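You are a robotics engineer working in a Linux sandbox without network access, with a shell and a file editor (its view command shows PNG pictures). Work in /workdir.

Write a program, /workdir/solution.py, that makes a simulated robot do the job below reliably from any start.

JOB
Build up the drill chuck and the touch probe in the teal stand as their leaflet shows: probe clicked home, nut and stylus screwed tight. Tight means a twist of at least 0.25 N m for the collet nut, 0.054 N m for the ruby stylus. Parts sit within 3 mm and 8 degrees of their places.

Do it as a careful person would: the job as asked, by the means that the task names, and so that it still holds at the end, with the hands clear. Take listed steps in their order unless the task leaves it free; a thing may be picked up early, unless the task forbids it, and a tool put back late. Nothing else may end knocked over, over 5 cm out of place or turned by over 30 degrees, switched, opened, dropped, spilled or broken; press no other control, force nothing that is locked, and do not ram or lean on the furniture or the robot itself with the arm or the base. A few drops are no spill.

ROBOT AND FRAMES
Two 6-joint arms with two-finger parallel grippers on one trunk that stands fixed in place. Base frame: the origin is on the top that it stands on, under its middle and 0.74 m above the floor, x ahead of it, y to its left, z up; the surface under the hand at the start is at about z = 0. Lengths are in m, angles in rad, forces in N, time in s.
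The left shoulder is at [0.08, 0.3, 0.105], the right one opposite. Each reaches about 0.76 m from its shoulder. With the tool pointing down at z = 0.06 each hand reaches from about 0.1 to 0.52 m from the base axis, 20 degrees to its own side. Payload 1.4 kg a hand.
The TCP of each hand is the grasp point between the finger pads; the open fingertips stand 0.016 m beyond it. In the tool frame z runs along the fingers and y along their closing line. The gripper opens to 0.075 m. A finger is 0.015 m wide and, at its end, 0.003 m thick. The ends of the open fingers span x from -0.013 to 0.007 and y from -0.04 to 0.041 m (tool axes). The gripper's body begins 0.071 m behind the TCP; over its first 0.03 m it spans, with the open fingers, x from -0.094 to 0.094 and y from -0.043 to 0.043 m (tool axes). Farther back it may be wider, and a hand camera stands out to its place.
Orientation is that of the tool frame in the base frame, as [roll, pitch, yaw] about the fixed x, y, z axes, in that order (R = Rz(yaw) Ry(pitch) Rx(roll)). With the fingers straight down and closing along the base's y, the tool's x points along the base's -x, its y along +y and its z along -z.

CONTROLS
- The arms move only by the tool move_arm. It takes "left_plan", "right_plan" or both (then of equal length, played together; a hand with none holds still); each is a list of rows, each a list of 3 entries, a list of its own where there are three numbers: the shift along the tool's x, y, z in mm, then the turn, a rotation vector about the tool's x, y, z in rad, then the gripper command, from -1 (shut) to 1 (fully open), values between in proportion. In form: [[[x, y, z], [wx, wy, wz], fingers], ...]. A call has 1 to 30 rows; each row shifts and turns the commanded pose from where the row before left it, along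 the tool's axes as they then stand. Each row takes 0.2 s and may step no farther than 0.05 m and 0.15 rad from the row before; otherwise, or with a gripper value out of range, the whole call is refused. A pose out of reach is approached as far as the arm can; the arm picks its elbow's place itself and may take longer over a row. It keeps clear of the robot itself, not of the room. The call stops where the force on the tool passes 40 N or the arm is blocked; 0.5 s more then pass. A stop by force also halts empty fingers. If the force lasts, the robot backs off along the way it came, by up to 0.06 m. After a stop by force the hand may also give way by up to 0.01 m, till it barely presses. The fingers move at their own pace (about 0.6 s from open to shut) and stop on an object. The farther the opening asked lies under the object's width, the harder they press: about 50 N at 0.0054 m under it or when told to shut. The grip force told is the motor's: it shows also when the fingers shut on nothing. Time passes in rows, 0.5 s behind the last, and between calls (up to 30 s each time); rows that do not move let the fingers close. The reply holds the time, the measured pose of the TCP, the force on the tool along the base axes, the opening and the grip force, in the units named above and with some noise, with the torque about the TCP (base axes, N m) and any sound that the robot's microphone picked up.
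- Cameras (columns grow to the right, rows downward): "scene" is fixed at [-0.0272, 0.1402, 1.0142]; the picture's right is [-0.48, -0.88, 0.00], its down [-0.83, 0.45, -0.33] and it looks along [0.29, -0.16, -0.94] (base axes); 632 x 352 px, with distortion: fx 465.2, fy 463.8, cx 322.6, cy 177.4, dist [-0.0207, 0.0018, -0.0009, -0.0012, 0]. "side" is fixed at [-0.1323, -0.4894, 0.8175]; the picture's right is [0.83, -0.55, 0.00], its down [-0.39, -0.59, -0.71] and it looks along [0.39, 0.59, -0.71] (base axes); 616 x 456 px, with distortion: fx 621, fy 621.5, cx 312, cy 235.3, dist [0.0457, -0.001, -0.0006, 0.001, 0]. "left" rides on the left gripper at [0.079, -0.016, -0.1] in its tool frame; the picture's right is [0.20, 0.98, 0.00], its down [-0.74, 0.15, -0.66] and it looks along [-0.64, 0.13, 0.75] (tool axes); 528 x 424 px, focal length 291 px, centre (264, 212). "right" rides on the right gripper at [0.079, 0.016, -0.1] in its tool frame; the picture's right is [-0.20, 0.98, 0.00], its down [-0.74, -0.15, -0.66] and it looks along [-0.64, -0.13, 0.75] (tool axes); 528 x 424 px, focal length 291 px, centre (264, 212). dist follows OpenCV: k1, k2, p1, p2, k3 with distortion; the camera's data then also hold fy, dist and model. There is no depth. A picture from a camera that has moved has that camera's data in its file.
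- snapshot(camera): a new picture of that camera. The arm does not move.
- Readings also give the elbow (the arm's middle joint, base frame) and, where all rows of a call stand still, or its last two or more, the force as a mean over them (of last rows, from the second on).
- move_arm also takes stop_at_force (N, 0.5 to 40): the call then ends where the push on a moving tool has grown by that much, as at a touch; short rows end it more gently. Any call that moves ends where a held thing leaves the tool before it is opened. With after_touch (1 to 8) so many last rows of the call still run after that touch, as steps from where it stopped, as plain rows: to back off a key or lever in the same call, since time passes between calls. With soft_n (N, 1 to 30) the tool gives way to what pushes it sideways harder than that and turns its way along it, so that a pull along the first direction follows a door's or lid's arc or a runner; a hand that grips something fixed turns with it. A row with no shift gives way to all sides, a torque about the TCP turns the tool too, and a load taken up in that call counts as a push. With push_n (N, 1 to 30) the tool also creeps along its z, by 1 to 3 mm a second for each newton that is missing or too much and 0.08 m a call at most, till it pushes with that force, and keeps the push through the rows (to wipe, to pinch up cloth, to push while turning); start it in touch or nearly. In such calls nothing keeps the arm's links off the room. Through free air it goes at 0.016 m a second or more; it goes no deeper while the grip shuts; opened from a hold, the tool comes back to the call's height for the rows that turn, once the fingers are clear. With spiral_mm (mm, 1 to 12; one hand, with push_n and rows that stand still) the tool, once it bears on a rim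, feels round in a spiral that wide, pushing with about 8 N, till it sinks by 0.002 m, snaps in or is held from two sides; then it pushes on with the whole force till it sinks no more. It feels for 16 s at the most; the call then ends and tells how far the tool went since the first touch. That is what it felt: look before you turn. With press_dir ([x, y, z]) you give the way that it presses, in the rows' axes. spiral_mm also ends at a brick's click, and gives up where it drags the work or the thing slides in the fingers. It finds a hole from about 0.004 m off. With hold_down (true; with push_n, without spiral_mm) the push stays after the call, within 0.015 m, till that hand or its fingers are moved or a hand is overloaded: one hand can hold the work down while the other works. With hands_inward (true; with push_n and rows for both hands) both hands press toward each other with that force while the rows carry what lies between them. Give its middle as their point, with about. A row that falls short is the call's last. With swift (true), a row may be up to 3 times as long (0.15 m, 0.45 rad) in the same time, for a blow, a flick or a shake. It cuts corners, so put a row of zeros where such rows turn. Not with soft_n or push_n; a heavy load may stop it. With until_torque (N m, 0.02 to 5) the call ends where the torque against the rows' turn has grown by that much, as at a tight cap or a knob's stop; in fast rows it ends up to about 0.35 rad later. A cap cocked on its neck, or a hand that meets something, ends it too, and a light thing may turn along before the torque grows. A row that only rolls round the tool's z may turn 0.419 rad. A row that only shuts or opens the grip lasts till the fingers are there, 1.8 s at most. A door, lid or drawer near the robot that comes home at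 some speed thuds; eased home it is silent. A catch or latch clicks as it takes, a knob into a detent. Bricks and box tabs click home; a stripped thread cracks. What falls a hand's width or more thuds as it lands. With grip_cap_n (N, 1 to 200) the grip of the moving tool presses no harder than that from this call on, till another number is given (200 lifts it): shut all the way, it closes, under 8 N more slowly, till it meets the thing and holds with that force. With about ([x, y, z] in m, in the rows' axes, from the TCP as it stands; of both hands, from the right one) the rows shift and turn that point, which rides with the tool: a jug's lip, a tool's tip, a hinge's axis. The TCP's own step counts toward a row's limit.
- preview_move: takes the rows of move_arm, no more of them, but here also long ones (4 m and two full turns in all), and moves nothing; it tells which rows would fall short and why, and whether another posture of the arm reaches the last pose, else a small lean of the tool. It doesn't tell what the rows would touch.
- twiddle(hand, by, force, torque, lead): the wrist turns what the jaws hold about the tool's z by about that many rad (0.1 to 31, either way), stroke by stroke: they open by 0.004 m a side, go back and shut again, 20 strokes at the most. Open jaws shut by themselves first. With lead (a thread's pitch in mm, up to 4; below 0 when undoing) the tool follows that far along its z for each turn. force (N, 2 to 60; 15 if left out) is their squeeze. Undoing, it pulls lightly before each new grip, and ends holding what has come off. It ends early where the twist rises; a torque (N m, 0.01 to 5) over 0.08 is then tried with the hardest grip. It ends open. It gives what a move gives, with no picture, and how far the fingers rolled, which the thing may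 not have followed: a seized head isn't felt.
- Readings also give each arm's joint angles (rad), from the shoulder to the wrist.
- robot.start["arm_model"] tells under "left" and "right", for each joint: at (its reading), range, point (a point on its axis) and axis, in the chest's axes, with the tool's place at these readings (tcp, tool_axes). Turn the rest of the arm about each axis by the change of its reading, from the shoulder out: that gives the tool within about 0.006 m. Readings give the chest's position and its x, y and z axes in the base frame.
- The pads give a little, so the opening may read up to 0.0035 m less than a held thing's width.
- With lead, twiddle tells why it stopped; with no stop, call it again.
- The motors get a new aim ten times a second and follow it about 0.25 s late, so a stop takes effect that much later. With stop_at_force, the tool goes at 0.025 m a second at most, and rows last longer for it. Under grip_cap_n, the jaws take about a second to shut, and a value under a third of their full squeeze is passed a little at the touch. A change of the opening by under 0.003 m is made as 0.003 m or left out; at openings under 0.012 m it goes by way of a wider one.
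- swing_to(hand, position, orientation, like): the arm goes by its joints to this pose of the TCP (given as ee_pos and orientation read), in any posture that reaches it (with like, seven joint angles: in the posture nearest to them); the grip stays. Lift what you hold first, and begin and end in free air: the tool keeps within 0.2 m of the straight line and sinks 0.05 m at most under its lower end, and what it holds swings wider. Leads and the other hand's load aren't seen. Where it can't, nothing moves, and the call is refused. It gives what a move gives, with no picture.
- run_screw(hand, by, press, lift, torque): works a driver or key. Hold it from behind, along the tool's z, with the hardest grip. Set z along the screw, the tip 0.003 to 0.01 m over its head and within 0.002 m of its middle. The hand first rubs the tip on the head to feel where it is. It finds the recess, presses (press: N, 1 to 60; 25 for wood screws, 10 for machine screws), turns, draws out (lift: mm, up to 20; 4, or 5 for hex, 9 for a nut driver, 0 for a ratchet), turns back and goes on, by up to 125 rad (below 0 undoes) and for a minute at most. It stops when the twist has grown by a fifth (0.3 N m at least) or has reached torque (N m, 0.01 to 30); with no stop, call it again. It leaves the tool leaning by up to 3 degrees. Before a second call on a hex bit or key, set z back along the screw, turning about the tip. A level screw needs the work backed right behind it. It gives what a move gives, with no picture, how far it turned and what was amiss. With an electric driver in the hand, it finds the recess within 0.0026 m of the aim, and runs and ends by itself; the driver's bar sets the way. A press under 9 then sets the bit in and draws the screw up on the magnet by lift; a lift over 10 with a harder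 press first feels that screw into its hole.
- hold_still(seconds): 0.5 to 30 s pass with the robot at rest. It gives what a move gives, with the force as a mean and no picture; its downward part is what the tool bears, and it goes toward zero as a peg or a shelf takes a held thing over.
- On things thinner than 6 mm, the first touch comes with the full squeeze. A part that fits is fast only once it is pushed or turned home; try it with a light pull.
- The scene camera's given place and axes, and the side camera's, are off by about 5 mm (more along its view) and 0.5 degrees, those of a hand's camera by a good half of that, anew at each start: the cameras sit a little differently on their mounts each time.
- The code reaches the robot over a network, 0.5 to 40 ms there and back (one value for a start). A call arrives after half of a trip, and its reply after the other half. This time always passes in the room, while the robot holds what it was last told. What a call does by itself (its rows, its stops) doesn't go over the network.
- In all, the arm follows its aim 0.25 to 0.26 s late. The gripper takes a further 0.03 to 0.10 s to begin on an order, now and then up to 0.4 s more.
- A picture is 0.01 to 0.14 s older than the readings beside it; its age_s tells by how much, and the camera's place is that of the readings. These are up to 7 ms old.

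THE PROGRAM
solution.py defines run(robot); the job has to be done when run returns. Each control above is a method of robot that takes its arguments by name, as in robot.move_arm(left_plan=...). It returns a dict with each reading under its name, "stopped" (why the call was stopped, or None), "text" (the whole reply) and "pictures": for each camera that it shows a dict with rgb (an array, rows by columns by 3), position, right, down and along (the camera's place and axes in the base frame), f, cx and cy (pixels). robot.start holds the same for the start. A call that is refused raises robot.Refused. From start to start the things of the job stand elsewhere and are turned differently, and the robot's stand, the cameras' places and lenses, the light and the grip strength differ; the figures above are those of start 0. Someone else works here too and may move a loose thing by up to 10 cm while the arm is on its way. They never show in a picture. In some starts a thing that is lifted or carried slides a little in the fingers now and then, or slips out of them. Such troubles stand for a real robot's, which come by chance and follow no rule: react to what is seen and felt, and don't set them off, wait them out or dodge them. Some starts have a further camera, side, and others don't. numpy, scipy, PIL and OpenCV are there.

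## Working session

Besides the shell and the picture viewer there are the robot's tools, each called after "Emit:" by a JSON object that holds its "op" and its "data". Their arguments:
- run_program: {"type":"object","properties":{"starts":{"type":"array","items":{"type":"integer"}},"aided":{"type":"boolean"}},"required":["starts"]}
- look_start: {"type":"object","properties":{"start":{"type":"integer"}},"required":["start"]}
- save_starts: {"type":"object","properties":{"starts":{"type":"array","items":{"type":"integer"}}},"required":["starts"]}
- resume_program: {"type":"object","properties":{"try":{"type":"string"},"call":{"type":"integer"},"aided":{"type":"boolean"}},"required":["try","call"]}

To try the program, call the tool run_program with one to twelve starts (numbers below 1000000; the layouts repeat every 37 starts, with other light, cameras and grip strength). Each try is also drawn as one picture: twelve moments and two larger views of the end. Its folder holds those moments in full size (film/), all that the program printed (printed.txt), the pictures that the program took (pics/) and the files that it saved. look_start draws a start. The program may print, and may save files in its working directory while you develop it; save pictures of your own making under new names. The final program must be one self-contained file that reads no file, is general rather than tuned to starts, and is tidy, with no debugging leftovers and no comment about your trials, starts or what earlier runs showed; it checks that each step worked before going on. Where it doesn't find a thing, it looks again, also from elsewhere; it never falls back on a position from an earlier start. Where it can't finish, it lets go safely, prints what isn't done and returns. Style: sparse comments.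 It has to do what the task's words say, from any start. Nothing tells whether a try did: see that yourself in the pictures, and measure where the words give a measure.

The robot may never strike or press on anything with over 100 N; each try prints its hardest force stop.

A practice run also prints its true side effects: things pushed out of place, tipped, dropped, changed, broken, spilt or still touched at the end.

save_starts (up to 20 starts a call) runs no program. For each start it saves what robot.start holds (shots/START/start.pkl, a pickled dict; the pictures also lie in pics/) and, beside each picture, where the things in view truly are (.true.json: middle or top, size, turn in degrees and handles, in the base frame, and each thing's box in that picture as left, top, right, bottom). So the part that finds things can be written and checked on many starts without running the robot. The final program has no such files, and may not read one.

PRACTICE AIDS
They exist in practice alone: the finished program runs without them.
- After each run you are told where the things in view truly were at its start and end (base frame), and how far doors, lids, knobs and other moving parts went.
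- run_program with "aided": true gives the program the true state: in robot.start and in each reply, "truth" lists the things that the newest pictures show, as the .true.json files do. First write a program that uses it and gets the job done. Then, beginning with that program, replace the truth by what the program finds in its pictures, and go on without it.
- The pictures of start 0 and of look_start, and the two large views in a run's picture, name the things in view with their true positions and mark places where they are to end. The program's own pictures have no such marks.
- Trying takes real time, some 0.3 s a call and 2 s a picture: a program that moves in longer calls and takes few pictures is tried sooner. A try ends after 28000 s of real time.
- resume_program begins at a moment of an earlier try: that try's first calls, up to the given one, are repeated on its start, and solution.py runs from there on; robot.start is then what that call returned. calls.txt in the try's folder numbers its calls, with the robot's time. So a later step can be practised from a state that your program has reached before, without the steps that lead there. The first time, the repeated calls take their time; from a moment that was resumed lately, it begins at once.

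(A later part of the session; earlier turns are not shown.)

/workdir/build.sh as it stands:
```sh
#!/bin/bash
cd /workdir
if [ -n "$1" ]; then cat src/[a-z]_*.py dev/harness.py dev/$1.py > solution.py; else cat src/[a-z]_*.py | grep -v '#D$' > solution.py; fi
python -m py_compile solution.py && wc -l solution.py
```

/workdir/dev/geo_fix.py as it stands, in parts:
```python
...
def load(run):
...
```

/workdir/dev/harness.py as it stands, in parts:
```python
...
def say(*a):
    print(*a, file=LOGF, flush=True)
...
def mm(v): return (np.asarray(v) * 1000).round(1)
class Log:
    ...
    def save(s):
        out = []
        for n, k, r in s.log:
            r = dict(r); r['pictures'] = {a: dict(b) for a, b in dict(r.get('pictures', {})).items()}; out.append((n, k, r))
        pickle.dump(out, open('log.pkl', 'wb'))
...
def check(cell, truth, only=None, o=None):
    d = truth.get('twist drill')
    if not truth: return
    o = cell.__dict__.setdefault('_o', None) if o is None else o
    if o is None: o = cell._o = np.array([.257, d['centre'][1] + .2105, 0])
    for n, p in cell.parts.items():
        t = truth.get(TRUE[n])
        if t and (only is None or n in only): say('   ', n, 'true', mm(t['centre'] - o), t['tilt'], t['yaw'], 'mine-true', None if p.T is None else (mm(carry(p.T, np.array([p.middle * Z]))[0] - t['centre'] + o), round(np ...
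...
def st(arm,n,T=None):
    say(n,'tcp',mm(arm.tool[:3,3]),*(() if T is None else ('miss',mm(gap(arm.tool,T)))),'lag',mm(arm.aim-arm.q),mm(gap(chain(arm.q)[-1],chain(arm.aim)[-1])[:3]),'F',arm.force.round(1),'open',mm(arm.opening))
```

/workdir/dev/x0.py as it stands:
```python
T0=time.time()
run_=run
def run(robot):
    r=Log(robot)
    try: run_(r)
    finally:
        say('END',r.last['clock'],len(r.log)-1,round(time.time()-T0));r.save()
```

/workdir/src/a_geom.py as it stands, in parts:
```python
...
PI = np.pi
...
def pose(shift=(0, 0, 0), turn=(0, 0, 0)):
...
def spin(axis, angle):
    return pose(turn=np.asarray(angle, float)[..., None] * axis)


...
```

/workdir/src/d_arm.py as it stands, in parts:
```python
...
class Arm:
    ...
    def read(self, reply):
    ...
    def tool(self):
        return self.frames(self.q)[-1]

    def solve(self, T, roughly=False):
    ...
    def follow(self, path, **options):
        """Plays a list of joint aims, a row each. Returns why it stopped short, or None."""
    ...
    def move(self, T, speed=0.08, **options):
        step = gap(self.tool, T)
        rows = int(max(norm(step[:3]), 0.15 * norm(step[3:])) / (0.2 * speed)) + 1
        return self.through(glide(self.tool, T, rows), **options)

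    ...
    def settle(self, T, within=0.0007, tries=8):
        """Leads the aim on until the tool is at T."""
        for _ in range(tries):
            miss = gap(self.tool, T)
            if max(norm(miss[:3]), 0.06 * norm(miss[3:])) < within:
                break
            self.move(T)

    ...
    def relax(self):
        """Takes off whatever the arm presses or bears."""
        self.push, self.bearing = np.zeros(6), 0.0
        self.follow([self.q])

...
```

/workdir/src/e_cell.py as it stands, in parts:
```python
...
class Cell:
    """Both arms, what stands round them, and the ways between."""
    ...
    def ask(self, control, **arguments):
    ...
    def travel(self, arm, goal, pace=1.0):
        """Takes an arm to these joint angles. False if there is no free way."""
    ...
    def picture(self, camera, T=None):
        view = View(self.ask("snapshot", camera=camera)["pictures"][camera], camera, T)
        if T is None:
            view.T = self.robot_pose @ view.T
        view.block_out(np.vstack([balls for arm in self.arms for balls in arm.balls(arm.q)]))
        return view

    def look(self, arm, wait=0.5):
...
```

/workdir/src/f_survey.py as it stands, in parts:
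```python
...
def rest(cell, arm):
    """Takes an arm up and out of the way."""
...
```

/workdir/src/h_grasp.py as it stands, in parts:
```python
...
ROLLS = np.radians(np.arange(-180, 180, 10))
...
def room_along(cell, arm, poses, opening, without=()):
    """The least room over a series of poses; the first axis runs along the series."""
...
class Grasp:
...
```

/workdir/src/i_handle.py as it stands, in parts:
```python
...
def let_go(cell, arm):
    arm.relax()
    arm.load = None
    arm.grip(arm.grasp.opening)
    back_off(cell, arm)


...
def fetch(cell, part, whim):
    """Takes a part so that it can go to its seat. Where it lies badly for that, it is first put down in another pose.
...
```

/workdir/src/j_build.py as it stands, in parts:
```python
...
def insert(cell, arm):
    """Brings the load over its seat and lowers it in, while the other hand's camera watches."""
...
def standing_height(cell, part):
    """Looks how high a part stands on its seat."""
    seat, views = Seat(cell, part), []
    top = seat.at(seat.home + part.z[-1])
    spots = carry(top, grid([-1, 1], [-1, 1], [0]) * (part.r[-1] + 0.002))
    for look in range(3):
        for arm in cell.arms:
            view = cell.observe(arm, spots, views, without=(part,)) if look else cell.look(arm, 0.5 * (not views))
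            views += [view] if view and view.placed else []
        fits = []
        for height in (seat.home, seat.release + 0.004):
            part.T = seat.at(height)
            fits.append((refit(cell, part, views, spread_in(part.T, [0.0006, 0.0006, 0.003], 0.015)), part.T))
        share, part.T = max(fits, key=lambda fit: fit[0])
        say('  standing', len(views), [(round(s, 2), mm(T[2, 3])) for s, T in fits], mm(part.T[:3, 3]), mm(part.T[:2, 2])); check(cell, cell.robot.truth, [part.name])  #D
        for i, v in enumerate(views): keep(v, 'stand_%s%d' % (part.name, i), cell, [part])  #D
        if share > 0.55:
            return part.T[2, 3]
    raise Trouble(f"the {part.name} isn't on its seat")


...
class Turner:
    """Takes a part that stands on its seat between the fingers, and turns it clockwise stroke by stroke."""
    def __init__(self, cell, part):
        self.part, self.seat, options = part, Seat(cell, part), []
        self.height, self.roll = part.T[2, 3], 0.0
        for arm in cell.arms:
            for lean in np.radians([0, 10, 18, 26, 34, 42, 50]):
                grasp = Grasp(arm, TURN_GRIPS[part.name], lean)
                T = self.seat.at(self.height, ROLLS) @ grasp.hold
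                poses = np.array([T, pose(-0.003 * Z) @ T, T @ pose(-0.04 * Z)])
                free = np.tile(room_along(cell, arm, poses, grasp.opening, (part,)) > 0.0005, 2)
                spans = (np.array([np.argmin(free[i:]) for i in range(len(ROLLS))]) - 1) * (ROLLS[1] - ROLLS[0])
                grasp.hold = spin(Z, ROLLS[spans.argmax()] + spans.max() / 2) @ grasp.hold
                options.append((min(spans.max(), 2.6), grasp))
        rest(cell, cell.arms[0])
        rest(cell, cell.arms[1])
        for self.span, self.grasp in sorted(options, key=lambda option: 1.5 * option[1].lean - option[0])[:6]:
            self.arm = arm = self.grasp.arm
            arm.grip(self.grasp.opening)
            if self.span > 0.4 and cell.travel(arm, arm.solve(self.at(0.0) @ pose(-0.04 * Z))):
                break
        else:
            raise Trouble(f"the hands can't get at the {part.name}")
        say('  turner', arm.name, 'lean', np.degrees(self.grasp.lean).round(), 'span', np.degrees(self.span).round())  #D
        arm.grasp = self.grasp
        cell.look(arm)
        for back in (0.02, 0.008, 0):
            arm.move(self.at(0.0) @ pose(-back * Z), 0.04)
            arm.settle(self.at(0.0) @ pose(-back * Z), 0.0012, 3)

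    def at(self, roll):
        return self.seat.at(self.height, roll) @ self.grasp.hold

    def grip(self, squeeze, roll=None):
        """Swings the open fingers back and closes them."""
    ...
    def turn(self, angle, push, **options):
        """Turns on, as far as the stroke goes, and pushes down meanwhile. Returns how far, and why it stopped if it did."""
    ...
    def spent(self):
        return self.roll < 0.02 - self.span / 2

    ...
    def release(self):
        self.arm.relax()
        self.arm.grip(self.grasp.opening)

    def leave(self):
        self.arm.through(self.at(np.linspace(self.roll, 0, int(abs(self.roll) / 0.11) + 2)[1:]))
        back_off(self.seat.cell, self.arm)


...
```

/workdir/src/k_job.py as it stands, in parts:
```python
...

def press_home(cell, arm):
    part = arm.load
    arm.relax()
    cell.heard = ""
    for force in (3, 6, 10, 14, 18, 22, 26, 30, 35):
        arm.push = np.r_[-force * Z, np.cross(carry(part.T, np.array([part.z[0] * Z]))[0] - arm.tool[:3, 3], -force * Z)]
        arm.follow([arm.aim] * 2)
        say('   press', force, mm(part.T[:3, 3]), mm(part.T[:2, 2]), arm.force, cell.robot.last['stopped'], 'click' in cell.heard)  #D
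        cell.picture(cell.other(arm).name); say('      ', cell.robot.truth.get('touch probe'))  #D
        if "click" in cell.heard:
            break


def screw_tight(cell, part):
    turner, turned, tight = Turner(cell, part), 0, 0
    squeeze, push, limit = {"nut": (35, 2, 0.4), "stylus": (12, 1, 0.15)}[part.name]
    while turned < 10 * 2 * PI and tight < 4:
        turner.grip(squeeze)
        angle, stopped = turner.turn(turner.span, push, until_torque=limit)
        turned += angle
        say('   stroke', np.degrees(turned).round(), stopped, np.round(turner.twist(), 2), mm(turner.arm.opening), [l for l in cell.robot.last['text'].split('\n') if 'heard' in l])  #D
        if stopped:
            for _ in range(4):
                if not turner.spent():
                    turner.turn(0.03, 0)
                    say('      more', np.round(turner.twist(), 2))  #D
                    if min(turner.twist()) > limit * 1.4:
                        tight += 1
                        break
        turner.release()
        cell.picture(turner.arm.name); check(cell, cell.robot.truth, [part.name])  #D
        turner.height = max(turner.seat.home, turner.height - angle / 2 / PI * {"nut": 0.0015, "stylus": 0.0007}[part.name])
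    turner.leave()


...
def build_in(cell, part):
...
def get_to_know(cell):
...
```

```bash
cd /workdir && python - <<'E'
p='src/k_job.py';s=open(p).read()
old=s[s.index("def press_home"):s.index("def screw_tight")]
new='''def press_home(cell, arm, part):
    """Pushes harder and harder until the catch is heard."""
    arm.relax()
    lever = part.T[:3, 3] - arm.tool[:3, 3]
    for force in range(4, 33, 4):
        if "snap" in cell.heard:
            break
        arm.push = np.r_[-force * Z, np.cross(lever, -force * Z)]
        stopped = arm.follow([arm.aim] * 3)
        say('   press', force, mm(arm.tool[:3, 3]), arm.force, stopped, 'snap' in cell.heard)  #D
        if stopped:
            break


'''
s=s.replace(old,new).replace("press_home(cell, arm)\n","press_home(cell, arm, part)\n");open(p,'w').write(s)
p='src/j_build.py';s=open(p).read()
s=s.replace("""        for arm in cell.arms:
            for lean in np.radians([0, 10, 18""","""        arms = [arm for arm in cell.arms if not arm.helping]
        for arm in arms:
            for lean in np.radians([0, 10, 18""").replace("""        rest(cell, cell.arms[0])
        rest(cell, cell.arms[1])
""","""        for arm in arms:
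            rest(cell, arm)
""")
open(p,'w').write(s)
E
cat > dev/x1.py <<'E'
def tq(cell, t, tag):
    arm = t.arm; rows = []
    for _ in range(3):
        cell.ask('hold_still', seconds=0.5); rows.append(np.r_[arm.force, arm.torque])
    f = np.mean(rows, 0); lever = arm.tool[:3, 3] - t.seat.at(t.height)[:3, 3]
    cell.picture(arm.name); tr = cell.robot.truth
    say('     ', tag, 'roll', np.degrees(t.roll).round(), 'tz', f[5].round(3), 'axis', (f[5] + np.cross(lever, f[:3])[2]).round(3), 'F', f[:3].round(1), 'lag6', mm((arm.aim - arm.q)[5]), 'open', mm(arm.opening), 'yaw', tr.get('ruby stylus', {}).get('yaw'), tr['touch probe']['yaw'], tr['probe shank']['yaw'], 'CRACK' * ('crack' in cell.heard))
def helper_on(cell, probe):
    helper = cell.arms[1]; g = Grasp(helper, (14, 9, 40, 10), PI / 2)
    T = probe.T @ spin(Z, ROLLS) @ g.hold
    room = room_along(cell, helper, np.array([T, T @ pose(-.04 * Z)]), g.opening, (probe,))
    az = np.degrees(np.arctan2(-T[:, 1, 2], -T[:, 0, 2]))
    i = np.argmin(np.abs(az + 150) + 1000 * (room < .001)); T = T[i]; say('helper az', az[i], mm(room[i]))
    for a in cell.arms: rest(cell, a)
    helper.grip(g.opening); helper.grasp = g
    assert cell.travel(helper, helper.solve(T @ pose(-.04 * Z)))
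    cell.look(helper)
    for back in (0.02, 0.008, 0):
        helper.move(T @ pose(-back * Z), 0.04); helper.settle(T @ pose(-back * Z), 0.0012, 3)
    helper.grip(0, grip_cap_n=40); helper.relax(); helper.helping = True; st(helper, 'helper', T)
def run_(robot):
    cell = Cell(robot); get_to_know(cell)
    P = cell.parts
    for n in ('shank', 'probe'):
        cell.loose.remove(P[n]); cell.loose.insert(0, P[n]); build_in(cell, P[n]); cell.loose.pop(0)
    t = Turner(cell, P['probe'])
    for squeeze in (0, 12):
        say('probe turn, squeeze', squeeze)
        t.grip(12, 0.4)
        if not squeeze: t.release()
        for k in range(7):
            t.turn(0.1, 0); tq(cell, t, k)
        t.release()
    t.leave()
    part = P['stylus']; cell.loose.remove(part); cell.loose.insert(0, part)
    arm = fetch(cell, part, 0); insert(cell, arm); let_go(cell, arm); standing_height(cell, part)
    check(cell, cell.robot.truth, ['stylus', 'probe'])
    t = Turner(cell, part); turned = 0
    while turned < np.radians(900):
        t.grip(12); turned += t.turn(t.span, 1)[0]; t.release(); tq(cell, t, 'free %d' % np.degrees(turned))
        t.height = max(t.seat.home, t.height - 0.0002)
    t.leave(); part.T = t.seat.at(t.height)
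    helper_on(cell, P['probe'])
    t = Turner(cell, part)
    for k, squeeze in enumerate((12, 12, 12, 12, 12, 12, 12, 20, 20, 30, 30, 50, 50)):
        say('stroke', k, squeeze)
        t.grip(squeeze, min(t.span / 2, .45))
        for j in range(7):
            if t.spent(): break
            stopped = t.turn(0.12, 0)[1]; tq(cell, t, stopped)
        t.release(); tq(cell, t, 'released')
        if 'crack' in cell.heard: break
E
./build.sh x1; python - <<'E'
import pickle,numpy as np
L=pickle.load(open('/workdir/dev/layouts.pkl','rb'))
for i in range(37):
    d={t['name']:t for t in L[i]}
    print(i,[(n[:8],np.round(d[n]['centre'],2).tolist(),d[n]['tilt']) for n in ('probe shank','touch probe') if n in d]) if i in (0,1,2,3,5,6,8) else 0
E
```

```text
2008 solution.py
0 [('probe sh', [0.41, 0.22, 0.02], 75), ('touch pr', [0.38, 0.13, 0.02], 90)]
1 [('probe sh', [0.33, 0.09, 0.02], 84), ('touch pr', [0.37, 0.2, 0.02], 90)]
2 [('probe sh', [0.36, 0.08, 0.02], 84), ('touch pr', [0.17, 0.14, 0.02], 90)]
3 [('probe sh', [0.17, 0.11, 0.02], 84), ('touch pr', [0.35, -0.03, 0.02], 90)]
5 [('probe sh', [0.23, 0.42, 0.02], 84), ('touch pr', [0.16, 0.2, 0.02], 90)]
6 [('probe sh', [0.34, 0.12, 0.02], 84), ('touch pr', [0.06, 0.11, 0.02], 90)]
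8 [('probe sh', [0.16, 0.05, 0.02], 84), ('touch pr', [0.35, -0.07, 0.02], 90)]
```

Emit:
{"op": "run_program", "data": {"starts": [0,2], "aided": true}}

```text
start 0: the program crashed; ended at 107 s after 54 calls; force stops 0; side effects: none; picture: runs/028_start0/film.png
truly, at the start (base frame, m): collet chuck middle [0.347, 0.047, 0.022], turned 165.0 degrees; gold collet middle [0.127, 0.047, 0.016], turned -58.0 degrees; twist drill middle [0.199, -0.14, 0.052], turned -90.0 degrees; probe shank middle [0.409, 0.224, 0.018], turned 171.0 degrees; collet nut middle [0.271, -0.085, 0.032], turned -100.0 degrees; touch probe middle [0.38, 0.127, 0.02], turned 4.0 degrees; ruby stylus middle [0.261, -0.14, 0.047], turned -90.0 degrees; aluminium billet middle [0.301, -0.3, 0.018], turned -2.0 degrees; brass wedge middle [0.303, -0.219, 0.016], turned -87.0 degrees; leaflet middle [0.514, -0.48, 0.133], turned -90.0 degrees; fixed jaw middle [0.21, -0.302, 0.011], turned -92.0 degrees; sliding jaw middle [0.21, -0.238, 0.011], turned -92.0 degrees; leaflet middle [0.53, 0.072, 0.133], turned -90.0 degrees; aluminium billet middle [0.301, -0.66, 0.018], turned 2.0 degrees; fixed jaw middle [0.21, -0.658, 0.011], turned 92.0 degrees
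truly, at the end (base frame, m): collet chuck middle [0.347, 0.047, 0.022], turned 165.0 degrees; gold collet middle [0.127, 0.047, 0.016], turned -58.0 degrees; twist drill middle [0.199, -0.14, 0.052], turned -90.0 degrees; probe shank middle [0.409, 0.224, 0.018], turned 171.0 degrees; collet nut middle [0.271, -0.085, 0.032], turned -100.0 degrees; touch probe middle [0.38, 0.127, 0.02], turned 4.0 degrees; ruby stylus middle [0.261, -0.14, 0.047], turned -90.0 degrees; fixed jaw middle [0.21, -0.302, 0.011], turned -92.0 degrees; aluminium billet middle [0.301, -0.3, 0.018], turned -2.0 degrees; sliding jaw middle [0.21, -0.238, 0.011], turned -92.0 degrees; brass wedge middle [0.303, -0.219, 0.016], turned -87.0 degrees; leaflet middle [0.514, -0.48, 0.133], turned -90.0 degrees; fixed jaw middle [0.21, -0.658, 0.011], turned 92.0 degrees; aluminium billet middle [0.301, -0.66, 0.018], turned 2.0 degrees; sliding jaw middle [0.21, -0.722, 0.011], turned 92.0 degrees
Traceback (most recent call last):
  File "solution.py", line 1866, in run
    get_to_know(cell)
    ~~~~~~~~~~~^^^^^^
  File "solution.py", line 1860, in get_to_know
    check(cell, cell.robot.truth)  #D
    ~~~~~^^^^^^^^^^^^^^^^^^^^^^^^
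  File "solution.py", line 1940, in check
    d = truth.get('twist drill')
        ^^^^^^^^^
AttributeError: 'function' object has no attribute 'get'

start 2: the program crashed; ended at 123 s after 56 calls; force stops 0; side effects: none; picture: runs/028_start2/film.png
truly, at the start (base frame, m): collet chuck middle [0.368, 0.175, 0.021], turned -38.0 degrees; gold collet middle [0.112, -0.121, 0.016], turned -25.0 degrees; twist drill middle [0.199, -0.14, 0.052], turned -90.0 degrees; probe shank middle [0.363, 0.075, 0.02], turned 86.0 degrees; collet nut middle [0.265, -0.083, 0.032], turned -80.0 degrees; touch probe middle [0.172, 0.144, 0.02], turned 100.0 degrees; ruby stylus middle [0.261, -0.14, 0.047], turned -90.0 degrees; aluminium billet middle [0.301, -0.3, 0.018], turned -2.0 degrees; brass wedge middle [0.303, -0.219, 0.016], turned -87.0 degrees; fixed jaw middle [0.21, -0.302, 0.011], turned -92.0 degrees; leaflet middle [0.514, -0.48, 0.133], turned -90.0 degrees; sliding jaw middle [0.21, -0.238, 0.011], turned -92.0 degrees; leaflet middle [0.507, 0.095, 0.133], turned -96.0 degrees; aluminium billet middle [0.301, -0.66, 0.018], turned 2.0 degrees; fixed jaw middle [0.21, -0.658, 0.011], turned 92.0 degrees
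truly, at the end (base frame, m): collet chuck middle [0.368, 0.175, 0.021], turned -38.0 degrees; gold collet middle [0.112, -0.121, 0.016], turned -25.0 degrees; twist drill middle [0.199, -0.14, 0.052], turned -90.0 degrees; probe shank middle [0.363, 0.075, 0.02], turned 86.0 degrees; collet nut middle [0.265, -0.083, 0.032], turned -80.0 degrees; touch probe middle [0.172, 0.144, 0.02], turned 100.0 degrees; ruby stylus middle [0.261, -0.14, 0.047], turned -90.0 degrees; fixed jaw middle [0.21, -0.302, 0.011], turned -92.0 degrees; aluminium billet middle [0.301, -0.3, 0.018], turned -2.0 degrees; sliding jaw middle [0.21, -0.238, 0.011], turned -92.0 degrees; brass wedge middle [0.303, -0.219, 0.016], turned -87.0 degrees; aluminium billet middle [0.301, -0.66, 0.018], turned 2.0 degrees; leaflet middle [0.514, -0.48, 0.133], turned -90.0 degrees; sliding jaw middle [0.21, -0.722, 0.011], turned 92.0 degrees
Traceback (most recent call last):
  File "solution.py", line 1866, in run
    get_to_know(cell)
    ~~~~~~~~~~~^^^^^^
  File "solution.py", line 1860, in get_to_know
    check(cell, cell.robot.truth)  #D
    ~~~~~^^^^^^^^^^^^^^^^^^^^^^^^
  File "solution.py", line 1940, in check
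    d = truth.get('twist drill')
        ^^^^^^^^^
AttributeError: 'function' object has no attribute 'get'
```

```bash
cd /workdir && cat >> dev/x1.py <<'E'
def run(robot):
    r=Log(robot)
    try: run_(r)
    finally:
        say('END',r.last['clock'],len(r.log)-1,round(time.time()-T0));r.save()
E
./build.sh x1; tail -3 dev/harness.py
```

```text
2013 solution.py
    return r, cell, ex
def st(arm,n,T=None):
    say(n,'tcp',mm(arm.tool[:3,3]),*(() if T is None else ('miss',mm(gap(arm.tool,T)))),'lag',mm(arm.aim-arm.q),mm(gap(chain(arm.q)[-1],chain(arm.aim)[-1])[:3]),'F',arm.force.round(1),'open',mm(arm.opening))
```

Emit:
{"op": "run_program", "data": {"starts": [0,2], "aided": true}}

```text
start 0: the program crashed; ended at 1304 s after 1165 calls; force stops 0; side effects: tp probe is still touched; picture: runs/029_start0/film.png
truly, at the start (base frame, m): collet chuck middle [0.347, 0.047, 0.022], turned 165.0 degrees; gold collet middle [0.127, 0.047, 0.016], turned -58.0 degrees; twist drill middle [0.199, -0.14, 0.052], turned -90.0 degrees; probe shank middle [0.409, 0.224, 0.018], turned 171.0 degrees; collet nut middle [0.271, -0.085, 0.032], turned -100.0 degrees; touch probe middle [0.38, 0.127, 0.02], turned 4.0 degrees; ruby stylus middle [0.261, -0.14, 0.047], turned -90.0 degrees; aluminium billet middle [0.301, -0.3, 0.018], turned -2.0 degrees; brass wedge middle [0.303, -0.219, 0.016], turned -87.0 degrees; leaflet middle [0.514, -0.48, 0.133], turned -90.0 degrees; fixed jaw middle [0.21, -0.302, 0.011], turned -92.0 degrees; sliding jaw middle [0.21, -0.238, 0.011], turned -92.0 degrees; leaflet middle [0.53, 0.072, 0.133], turned -90.0 degrees; aluminium billet middle [0.301, -0.66, 0.018], turned 2.0 degrees; fixed jaw middle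 [0.21, -0.658, 0.011], turned 92.0 degrees
truly, at the end (base frame, m): collet chuck middle [0.347, 0.047, 0.022], turned 165.0 degrees; gold collet middle [0.127, 0.047, 0.016], turned -58.0 degrees; twist drill middle [0.199, -0.14, 0.052], turned -90.0 degrees; probe shank middle [0.257, 0.023, 0.064], turned -91.0 degrees; collet nut middle [0.271, -0.085, 0.032], turned -100.0 degrees; touch probe middle [0.257, 0.023, 0.132], turned 131.0 degrees; ruby stylus middle [0.257, 0.023, 0.187], turned -106.0 degrees; brass wedge middle [0.303, -0.219, 0.016], turned -87.0 degrees; leaflet middle [0.53, 0.072, 0.133], turned -90.0 degrees; sliding jaw middle [0.21, -0.238, 0.011], turned -92.0 degrees; aluminium billet middle [0.301, -0.3, 0.018], turned -2.0 degrees; fixed jaw middle [0.21, -0.302, 0.011], turned -92.0 degrees
T: the shank slipped out of the fingers
Traceback (most recent call last):
  File "solution.py", line 2013, in run
    say('END',r.last['clock'],len(r.log)-1,round(time.time()-T0));r.save()
                                                             ^^
NameError: name 'T0' is not defined

start 2: the program crashed; ended at 1341 s after 1186 calls; force stops 0; side effects: tp probe is still touched; picture: runs/029_start2/film.png
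truly, at the start (base frame, m): collet chuck middle [0.368, 0.175, 0.021], turned -38.0 degrees; gold collet middle [0.112, -0.121, 0.016], turned -25.0 degrees; twist drill middle [0.199, -0.14, 0.052], turned -90.0 degrees; probe shank middle [0.363, 0.075, 0.02], turned 86.0 degrees; collet nut middle [0.265, -0.083, 0.032], turned -80.0 degrees; touch probe middle [0.172, 0.144, 0.02], turned 100.0 degrees; ruby stylus middle [0.261, -0.14, 0.047], turned -90.0 degrees; aluminium billet middle [0.301, -0.3, 0.018], turned -2.0 degrees; brass wedge middle [0.303, -0.219, 0.016], turned -87.0 degrees; fixed jaw middle [0.21, -0.302, 0.011], turned -92.0 degrees; leaflet middle [0.514, -0.48, 0.133], turned -90.0 degrees; sliding jaw middle [0.21, -0.238, 0.011], turned -92.0 degrees; leaflet middle [0.507, 0.095, 0.133], turned -96.0 degrees; aluminium billet middle [0.301, -0.66, 0.018], turned 2.0 degrees; fixed jaw middle [0.21, -0.658, 0.011], turned 92.0 degrees
truly, at the end (base frame, m): gold collet middle [0.112, -0.121, 0.016], turned -25.0 degrees; twist drill middle [0.199, -0.14, 0.052], turned -90.0 degrees; probe shank middle [0.257, 0.023, 0.064], turned -91.0 degrees; collet nut middle [0.265, -0.083, 0.032], turned -80.0 degrees; touch probe middle [0.257, 0.023, 0.132], turned 65.0 degrees; ruby stylus middle [0.258, 0.023, 0.187], turned -80.0 degrees; leaflet middle [0.507, 0.095, 0.133], turned -96.0 degrees; brass wedge middle [0.303, -0.219, 0.016], turned -87.0 degrees; sliding jaw middle [0.21, -0.238, 0.011], turned -92.0 degrees; aluminium billet middle [0.301, -0.3, 0.018], turned -2.0 degrees; fixed jaw middle [0.21, -0.302, 0.011], turned -92.0 degrees
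Traceback (most recent call last):
  File "solution.py", line 2013, in run
    say('END',r.last['clock'],len(r.log)-1,round(time.time()-T0));r.save()
                                                             ^^
NameError: name 'T0' is not defined
```

```bash
cd /workdir && echo 'T0=time.time()' >> dev/harness.py; sed -i '/^T0=time.time()$/d' dev/x0.py; grep -n 'press\|TROUBLE' runs/029_start*/dev.txt | cut -c1-140; awk '/probe turn, squeeze 0/,0' runs/029_start0/dev.txt | grep -v 'low\|hold\|host\|sight' | cut -c1-150 | head -135
```

```text
runs/029_start0/dev.txt:43:TROUBLE shank 154.4 the shank slipped out of the fingers
runs/029_start0/dev.txt:112:   press 4 [ -2.4 -46.5 149.2] [ 1.7 -0.4  1. ] None False
runs/029_start0/dev.txt:113:   press 8 [ -3.  -45.8 145.1] [1.2 1.2 4.9] None False
runs/029_start0/dev.txt:114:   press 12 [ -2.9 -45.8 144.3] [1.5 0.5 8.3] None False
runs/029_start0/dev.txt:115:   press 16 [ -3.  -45.4 143. ] [ 1.1  2.1 12.2] None False
runs/029_start0/dev.txt:116:   press 20 [ -3.6 -44.9 138.7] [ 2.1  0.8 14.2] None True
runs/029_start2/dev.txt:107:   press 4 [ -0.6 -42.6 144.9] [-0.2 -2.   2.4] None False
runs/029_start2/dev.txt:108:   press 8 [ -1.1 -42.4 142.7] [ 1.2 -3.1  1.8] None False
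runs/029_start2/dev.txt:109:   press 12 [ -2.1 -42.  140.1] [ 2.  -4.3  6.6] None False
runs/029_start2/dev.txt:110:   press 16 [ -2.2 -41.8 139.2] [ 0.5 -5.5 10.8] None False
runs/029_start2/dev.txt:111:   press 20 [ -2.4 -41.7 138.3] [ 1.9 -4.3 14.8] None False
runs/029_start2/dev.txt:112:   press 24 [  0.4 -46.  141.1] [0.4 2.1 3.6] stopped in row 3 (left hand): the arm was blocked; the commanded p
probe turn, squeeze 0
      0 roll 17.0 tz 0.027 axis 0.029 F [ 0.8 -0.6  0.3] lag6 -8.7 open 49.8 yaw -90.0 169.0 -90.0 
      1 roll 11.0 tz 0.043 axis 0.044 F [ 0.1 -0.1  0.2] lag6 -4.0 open 49.8 yaw -90.0 169.0 -90.0 
      2 roll 6.0 tz 0.03 axis 0.035 F [ 0.4 -1.   0.5] lag6 -6.1 open 49.8 yaw -90.0 169.0 -90.0 
      3 roll 0.0 tz 0.027 axis 0.026 F [-0.4  0.2 -0.8] lag6 -7.6 open 49.8 yaw -90.0 169.0 -90.0 
      4 roll -6.0 tz 0.037 axis 0.041 F [ 0.3 -1.  -0.2] lag6 -1.8 open 49.8 yaw -90.0 169.0 -90.0 
      5 roll -11.0 tz 0.013 axis 0.015 F [-0.1 -0.2  0.2] lag6 -10.0 open 49.8 yaw -90.0 169.0 -90.0 
      6 roll -17.0 tz 0.037 axis 0.035 F [-0.7  0.9 -0.7] lag6 -5.7 open 49.8 yaw -90.0 169.0 -90.0 
probe turn, squeeze 12
      0 roll 17.0 tz 0.11 axis 0.11 F [-0.6  0.3 -0.1] lag6 -20.6 open 39.8 yaw -90.0 165.0 -92.0 
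      1 roll 11.0 tz 0.123 axis 0.125 F [-0.  -0.3  0.9] lag6 -22.0 open 39.8 yaw -90.0 159.0 -92.0 
      2 roll 6.0 tz 0.113 axis 0.12 F [ 0.3 -2.1  1.2] lag6 -21.3 open 39.8 yaw -90.0 153.0 -92.0 
      3 roll 0.0 tz 0.137 axis 0.141 F [ 0.3 -1.3  0.1] lag6 -25.2 open 39.8 yaw -90.0 148.0 -92.0 
      4 roll -6.0 tz 0.087 axis 0.09 F [-1.3  0.1 -0.4] lag6 -22.6 open 39.8 yaw -90.0 142.0 -92.0 
      5 roll -11.0 tz 0.1 axis 0.1 F [-0.9  1.5 -0.2] lag6 -18.0 open 39.8 yaw -90.0 136.0 -92.0 
      6 roll -17.0 tz 0.12 axis 0.122 F [-0.8  0.2  0. ] lag6 -21.6 open 39.8 yaw -90.0 131.0 -92.0 
  take stylus right at 8.0 lean -25.0 room 4.8 True 0.85 [-0.1 -0.8 -0.  -1.4  0.2  0. ]
  at tcp [   5.6 -212.7   40.4] miss [ 0.5 -0.2  0.5  2.9  1.7 -5.4] lag [ -4.3   0.5   3.2 -10.4   6.3  -2.5] [ 1.6  0.4 -0.7] F [ 0.5 -0.9  1. ] ope
  shut tcp [   5.4 -212.3   39.6] miss [ 0.7 -0.7  1.3  1.   2.1 -1.7] lag [-2.3  1.4 -1.9 -4.   3.7  1. ] [1.5 0.4 0.1] F [ 0.9 -0.5  0. ] open 13.2
    stylus true [ -2.  -48.5 203. ] 1 -106.0 mine-true (array([0.1, 0.3, 1.7]), 2)
    stylus true [  0.  -48.5 197. ] 2 -107.0 mine-true (array([0.1, 0.9, 0.7]), 0)
  hover tcp [  0.  -49.6 189. ] miss [ 0.6  0.6  0.3  0.9 -2.4  0.6] lag [-0.1 -3.6 -4.  -2.3  2.4  0.4] [0.4 0.7 2.8] F [ 0.2 -0.4  0.1] open 13.0
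  height 163.5
  standing 2 [(np.float64(0.81), np.float64(163.2)), (np.float64(0.81), np.float64(163.3))] [ -0.6 -47.7 163.2] [11.3 -8.6]
    stylus true [  0.  -47.5 189. ] 0 -107.0 mine-true (array([-0.3, -0.4,  0.7]), 1)
    probe true [  0.  -47.5 132. ] 0 131.0 mine-true (array([-0.2,  0.1,  0.1]), 0)
    stylus true [  0.  -47.5 189. ] 0 -107.0 mine-true (array([-0.3, -0.4,  0.7]), 1)
  turner left lean 26.0 span 110.0
      free 109 roll -55.0 tz 0.007 axis 0.017 F [-1.   0.4 -0.8] lag6 -0.8 open 24.2 yaw 147.0 131.0 -92.0 
      free 219 roll -55.0 tz 0.003 axis 0.011 F [-0.5  0.9 -0.7] lag6 -3.3 open 24.2 yaw 36.0 131.0 -92.0 
      free 328 roll -55.0 tz 0.007 axis 0.014 F [-0.8 -0.1 -1. ] lag6 0.8 open 23.6 yaw -64.0 131.0 -92.0 
      free 438 roll -55.0 tz 0.017 axis 0.032 F [-1.5  0.5 -0.6] lag6 -0.9 open 24.4 yaw -172.0 131.0 -92.0 
      free 548 roll -55.0 tz -0.017 axis -0.014 F [-0.5 -0.4  0.1] lag6 -3.4 open 23.6 yaw 71.0 131.0 -92.0 
      free 657 roll -55.0 tz -0.02 axis -0.013 F [-0.8 -0.2 -0.2] lag6 -1.6 open 24.4 yaw -37.0 131.0 -92.0 
      free 766 roll -55.0 tz 0.007 axis 0.005 F [ 0.1 -0.1 -0.1] lag6 -6.0 open 23.8 yaw -149.0 131.0 -92.0 
      free 876 roll -55.0 tz -0.027 axis -0.033 F [ 0.5 -0.2  0.6] lag6 -1.0 open 23.8 yaw 115.0 131.0 -92.0 
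      free 985 roll -55.0 tz -0.007 axis -0.013 F [ 0.6 -0.3  0.3] lag6 -0.2 open 24.2 yaw 8.0 131.0 -92.0 
helper az -149.25565402322437 6.5
helper tcp [ -7.7 -51.6 126.7] miss [-0.3 -0.5 -0.   7.9 -4.8 -9.8] lag [  1.6   7.1   2.  -14.8  -3.5   6. ] [ 0.  -0.1 -0.3] F [ 0.6  4.5 -0.3] open
  turner left lean 26.0 span 100.0
stroke 0 12
      None roll 19.0 tz 0.037 axis 0.043 F [-0.8 -0.4  0.2] lag6 -2.5 open 13.4 yaw 2.0 131.0 -91.0 
      None roll 12.0 tz 0.057 axis 0.063 F [-1.2  0.4  0.2] lag6 -5.1 open 13.4 yaw -5.0 131.0 -91.0 
      None roll 5.0 tz 0.047 axis 0.054 F [-0.1 -1.3  1.4] lag6 -6.0 open 13.4 yaw -11.0 131.0 -91.0 
      None roll -2.0 tz 0.067 axis 0.076 F [-1.4  0.2  0.4] lag6 -7.2 open 13.4 yaw -18.0 131.0 -91.0 
      None roll -9.0 tz 0.05 axis 0.066 F [-2.   0.1 -0.4] lag6 -3.6 open 13.4 yaw -25.0 131.0 -91.0 
      None roll -15.0 tz 0.043 axis 0.052 F [-0.9 -0.7  0. ] lag6 -10.4 open 13.4 yaw -31.0 131.0 -91.0 
      None roll -22.0 tz 0.057 axis 0.067 F [-1.2  0.1  0.2] lag6 -10.0 open 13.4 yaw -38.0 131.0 -91.0 
      released roll -22.0 tz -0.007 axis -0.004 F [-0.2 -0.3  0.2] lag6 -2.1 open 23.5 yaw -38.0 131.0 -91.0 
stroke 1 12
      None roll 19.0 tz 0.05 axis 0.057 F [ 0.5 -1.6  0.8] lag6 -5.4 open 13.6 yaw -43.0 131.0 -91.0 
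      None roll 12.0 tz 0.063 axis 0.072 F [-0.7 -0.7  1.1] lag6 -4.1 open 13.6 yaw -49.0 131.0 -91.0 
      None roll 5.0 tz 0.063 axis 0.073 F [-0.6 -1.2  1.3] lag6 -9.8 open 13.6 yaw -56.0 131.0 -91.0 
      None roll -2.0 tz 0.033 axis 0.039 F [-0.8  0.   0.5] lag6 -7.8 open 13.6 yaw -62.0 131.0 -91.0 
      None roll -9.0 tz 0.043 axis 0.046 F [ 0.1 -1.2  1.2] lag6 -7.2 open 13.6 yaw -69.0 131.0 -91.0 
      None roll -15.0 tz 0.03 axis 0.042 F [-1.5  0.5  0.5] lag6 -9.1 open 13.6 yaw -76.0 131.0 -91.0 
      None roll -22.0 tz 0.043 axis 0.054 F [-1.2  0.   0.1] lag6 -9.3 open 13.6 yaw -82.0 131.0 -91.0 
      released roll -22.0 tz -0.007 axis -0.006 F [-0.1 -0.5  0.7] lag6 -5.0 open 23.6 yaw -82.0 131.0 -91.0 
stroke 2 12
      None roll 19.0 tz 0.027 axis 0.034 F [ 0.2 -1.7  2. ] lag6 -6.9 open 13.4 yaw -86.0 131.0 -91.0 
      None roll 12.0 tz 0.09 axis 0.102 F [-1.3 -0.7  0.2] lag6 -10.8 open 13.4 yaw -92.0 131.0 -91.0 
      None roll 5.0 tz 0.097 axis 0.103 F [-0.2 -1.3  0.5] lag6 -17.5 open 13.4 yaw -97.0 131.0 -91.0 
      None roll -2.0 tz 0.073 axis 0.083 F [-1.2 -0.4 -0.3] lag6 -16.7 open 13.6 yaw -103.0 131.0 -91.0 
      None roll -9.0 tz 0.117 axis 0.126 F [-1.4  0.2  0.3] lag6 -12.3 open 14.0 yaw -103.0 131.0 -91.0 
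      None roll -15.0 tz 0.067 axis 0.073 F [-0.8 -0.3  0.5] lag6 -9.1 open 14.2 yaw -103.0 131.0 -91.0 
      None roll -22.0 tz 0.083 axis 0.089 F [-0.7  0.3 -0.3] lag6 -10.4 open 14.3 yaw -103.0 131.0 -91.0 
      released roll -22.0 tz -0.02 axis -0.018 F [-0.2 -0.2 -0.2] lag6 -0.8 open 24.2 yaw -103.0 131.0 -91.0 
stroke 3 12
      None roll 19.0 tz 0.063 axis 0.071 F [-0.1 -1.2  0.2] lag6 -7.5 open 14.4 yaw -103.0 131.0 -91.0 
      None roll 12.0 tz 0.04 axis 0.046 F [-0.7 -0.4  0.1] lag6 -11.8 open 13.9 yaw -103.0 131.0 -91.0 
      None roll 5.0 tz 0.033 axis 0.042 F [-1.2 -0.4 -0.1] lag6 -4.6 open 13.4 yaw -103.0 131.0 -91.0 
      None roll -2.0 tz 0.103 axis 0.113 F [-1.7  0.6  0. ] lag6 -14.1 open 13.4 yaw -105.0 131.0 -91.0 
      None roll -9.0 tz 0.127 axis 0.135 F [-1.1 -0.5 -0.1] lag6 -16.5 open 13.7 yaw -106.0 131.0 -91.0 
      None roll -15.0 tz 0.1 axis 0.104 F [-0.5 -0.5 -0.4] lag6 -19.2 open 14.0 yaw -106.0 131.0 -91.0 
      None roll -22.0 tz 0.08 axis 0.088 F [-1.2  0.5  0.2] lag6 -18.9 open 14.2 yaw -106.0 131.0 -91.0 
      released roll -22.0 tz -0.007 axis -0.002 F [-0.6  0.   0.2] lag6 -2.8 open 24.2 yaw -106.0 131.0 -91.0 
stroke 4 12
      None roll 19.0 tz 0.073 axis 0.081 F [-0.3 -1.2  0.1] lag6 -8.7 open 14.3 yaw -106.0 131.0 -91.0 
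      None roll 12.0 tz 0.06 axis 0.068 F [-0.2 -1.3  0.9] lag6 -7.8 open 14.2 yaw -106.0 131.0 -91.0 
      None roll 5.0 tz 0.043 axis 0.046 F [-0.2 -0.4 -0.1] lag6 -8.3 open 13.9 yaw -106.0 131.0 -91.0 
      None roll -2.0 tz 0.06 axis 0.068 F [-1.  -0.4  0.1] lag6 -5.7 open 13.4 yaw -106.0 131.0 -91.0 
      None roll -9.0 tz 0.127 axis 0.133 F [-0.7 -1.   0.2] lag6 -22.3 open 13.6 yaw -106.0 131.0 -91.0 
      None roll -15.0 tz 0.123 axis 0.133 F [-1.5 -0.1  0.3] lag6 -16.6 open 14.2 yaw -106.0 131.0 -91.0 
      None roll -22.0 tz 0.05 axis 0.06 F [-1.5  0.5  0.5] lag6 -15.4 open 14.3 yaw -106.0 131.0 -91.0 
      released roll -22.0 tz -0.013 axis -0.013 F [-0.1 -0.1 -0.3] lag6 -0.7 open 24.2 yaw -106.0 131.0 -91.0 
stroke 5 12
      None roll 19.0 tz 0.07 axis 0.08 F [ 0.1 -1.9  1. ] lag6 -9.6 open 14.3 yaw -106.0 131.0 -91.0 
      None roll 12.0 tz 0.07 axis 0.077 F [-0.2 -1.2  0. ] lag6 -12.1 open 14.2 yaw -106.0 131.0 -91.0 
      None roll 5.0 tz 0.033 axis 0.037 F [ 0.4 -1.4  0.5] lag6 -9.8 open 13.9 yaw -106.0 132.0 -91.0 
      None roll -2.0 tz 0.053 axis 0.057 F [-0.6  0.  -1.4] lag6 -12.2 open 13.4 yaw -106.0 132.0 -91.0 
      None roll -9.0 tz 0.123 axis 0.131 F [-1.3  0.2 -0.4] lag6 -19.6 open 13.6 yaw -106.0 132.0 -91.0 
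      None roll -15.0 tz 0.093 axis 0.104 F [-1.6  0.1 -0.4] lag6 -15.1 open 14.2 yaw -106.0 132.0 -91.0 
      None roll -22.0 tz 0.067 axis 0.077 F [-1.5  0.3 -0.1] lag6 -12.0 open 14.3 yaw -106.0 132.0 -91.0 
      released roll -22.0 tz -0.017 axis -0.015 F [-0.2  0.3 -1.2] lag6 -5.3 open 24.2 yaw -106.0 132.0 -91.0 
stroke 6 12
      None roll 19.0 tz 0.057 axis 0.066 F [ 0.3 -2.   1.2] lag6 -9.6 open 14.5 yaw -106.0 132.0 -91.0 
      None roll 12.0 tz 0.063 axis 0.069 F [-0.9 -0.1 -0.4] lag6 -9.6 open 14.3 yaw -106.0 132.0 -91.0 
      None roll 5.0 tz 0.027 axis 0.031 F [-0.4 -0.7 -0.1] lag6 -7.4 open 13.7 yaw -106.0 132.0 -91.0 
      None roll -2.0 tz 0.097 axis 0.101 F [-0.7 -0.2 -0.1] lag6 -13.4 open 13.4 yaw -106.0 132.0 -91.0 
      None roll -9.0 tz 0.107 axis 0.112 F [-1.  -0.   0.2] lag6 -18.4 open 13.7 yaw -106.0 132.0 -91.0 
      None roll -15.0 tz 0.117 axis 0.122 F [-0.8 -0.7 -0.7] lag6 -15.0 open 14.0 yaw -106.0 132.0 -91.0 
      None roll -22.0 tz 0.097 axis 0.105 F [-1.4 -0.3 -0.1] lag6 -19.1 open 14.2 yaw -106.0 132.0 -91.0 
      released roll -22.0 tz -0.007 axis -0.003 F [-0.6 -0.1 -0.4] lag6 -3.7 open 24.2 yaw -106.0 132.0 -91.0 
stroke 7 20
      None roll 19.0 tz 0.087 axis 0.094 F [-0.4 -0.9  0.6] lag6 -15.7 open 14.2 yaw -106.0 132.0 -91.0 
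      None roll 12.0 tz 0.063 axis 0.069 F [-0.6 -0.4  0.4] lag6 -16.5 open 13.9 yaw -106.0 132.0 -91.0 
      None roll 5.0 tz 0.033 axis 0.037 F [ 0.5 -1.5  0.4] lag6 -12.9 open 13.4 yaw -106.0 132.0 -91.0 
      None roll -2.0 tz 0.11 axis 0.118 F [-1.4  0.3  0.2] lag6 -21.0 open 13.3 yaw -106.0 132.0 -91.0 
      None roll -9.0 tz 0.17 axis 0.176 F [-1.   0.3 -0.1] lag6 -27.3 open 13.4 yaw -106.0 132.0 -91.0 
      None roll -15.0 tz 0.14 axis 0.152 F [-1.8  0.6 -0.2] lag6 -22.8 open 13.8 yaw -106.0 132.0 -91.0 
      None roll -22.0 tz 0.113 axis 0.128 F [-1.9  0.3 -0.5] lag6 -18.6 open 14.0 yaw -106.0 132.0 -91.0 
      released roll -22.0 tz -0.007 axis 0.004 F [-1.2 -0.2 -1.3] lag6 -0.7 open 24.0 yaw -106.0 132.0 -91.0 
stroke 8 20
      None roll 19.0 tz 0.09 axis 0.098 F [ 0.7 -1.9  1.5] lag6 -19.1 open 14.3 yaw -106.0 132.0 -91.0 
      None roll 12.0 tz 0.067 axis 0.075 F [ 0.3 -2.   1. ] lag6 -14.7 open 14.0 yaw -106.0 132.0 -91.0 
      None roll 5.0 tz 0.05 axis 0.056 F [-1.2  0.5 -1.5] lag6 -4.9 open 13.4 yaw -106.0 132.0 -91.0 
      None roll -2.0 tz 0.093 axis 0.099 F [-0.6 -0.5 -0.9] lag6 -21.6 open 13.4 yaw -106.0 132.0 -91.0 
      None roll -9.0 tz 0.17 axis 0.176 F [-0.9  0.3 -0.4] lag6 -26.1 open 13.7 yaw -106.0 132.0 -91.0 
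      None roll -15.0 tz 0.157 axis 0.167 F [-1.5  0.2 -0.5] lag6 -25.8 open 14.0 yaw -106.0 132.0 -91.0 
      None roll -22.0 tz 0.117 axis 0.127 F [-1.4 -0.5 -0.5] lag6 -16.4 open 14.0 yaw -106.0 132.0 -91.0 
      released roll -22.0 tz -0.01 axis -0.001 F [-1.1  0.3 -0.6] lag6 1.8 open 24.0 yaw -106.0 132.0 -91.0 
stroke 9 30
      None roll 19.0 tz 0.087 axis 0.098 F [-0.1 -2.   0.8] lag6 -12.2 open 14.0 yaw -106.0 132.0 -91.0 
      None roll 12.0 tz 0.07 axis 0.077 F [-0.6 -0.9  0.2] lag6 -13.5 open 13.8 yaw -106.0 132.0 -91.0 
      None roll 5.0 tz 0.057 axis 0.063 F [-0.1 -1.7 -0. ] lag6 -9.8 open 13.3 yaw -106.0 132.0 -91.0 
      None roll -2.0 tz 0.127 axis 0.134 F [-0.9 -0.7  0. ] lag6 -23.5 open 13.1 yaw -106.0 132.0 -91.0 
      None roll -9.0 tz 0.27 axis 0.279 F [-1.4 -0.7  0.7] lag6 -32.2 open 13.3 yaw -106.0 132.0 -91.0 
      None roll -15.0 tz 0.22 axis 0.229 F [-1.4 -0.1  0.2] lag6 -30.3 open 13.7 yaw -106.0 132.0 -91.0 
      None roll -22.0 tz 0.187 axis 0.193 F [-0.9 -0.4  0.1] lag6 -27.3 open 13.9 yaw -106.0 132.0 -91.0 
      released roll -22.0 tz 0.037 axis 0.046 F [-1.2  0.7 -1.4] lag6 -1.9 open 23.9 yaw -106.0 132.0 -91.0 
stroke 10 30
      None roll 19.0 tz 0.093 axis 0.106 F [-0.4 -1.9  0.6] lag6 -17.0 open 14.0 yaw -106.0 132.0 -91.0 
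      None roll 12.0 tz 0.083 axis 0.087 F [ 0.9 -1.8  1.1] lag6 -14.2 open 13.8 yaw -106.0 132.0 -91.0 
      None roll 5.0 tz 0.05 axis 0.054 F [-0.3 -0.7  0.4] lag6 -10.7 open 13.4 yaw -106.0 132.0 -91.0 
      None roll -2.0 tz 0.08 axis 0.085 F [-1.2  0.5 -1.3] lag6 -19.2 open 13.1 yaw -106.0 132.0 -91.0 
```

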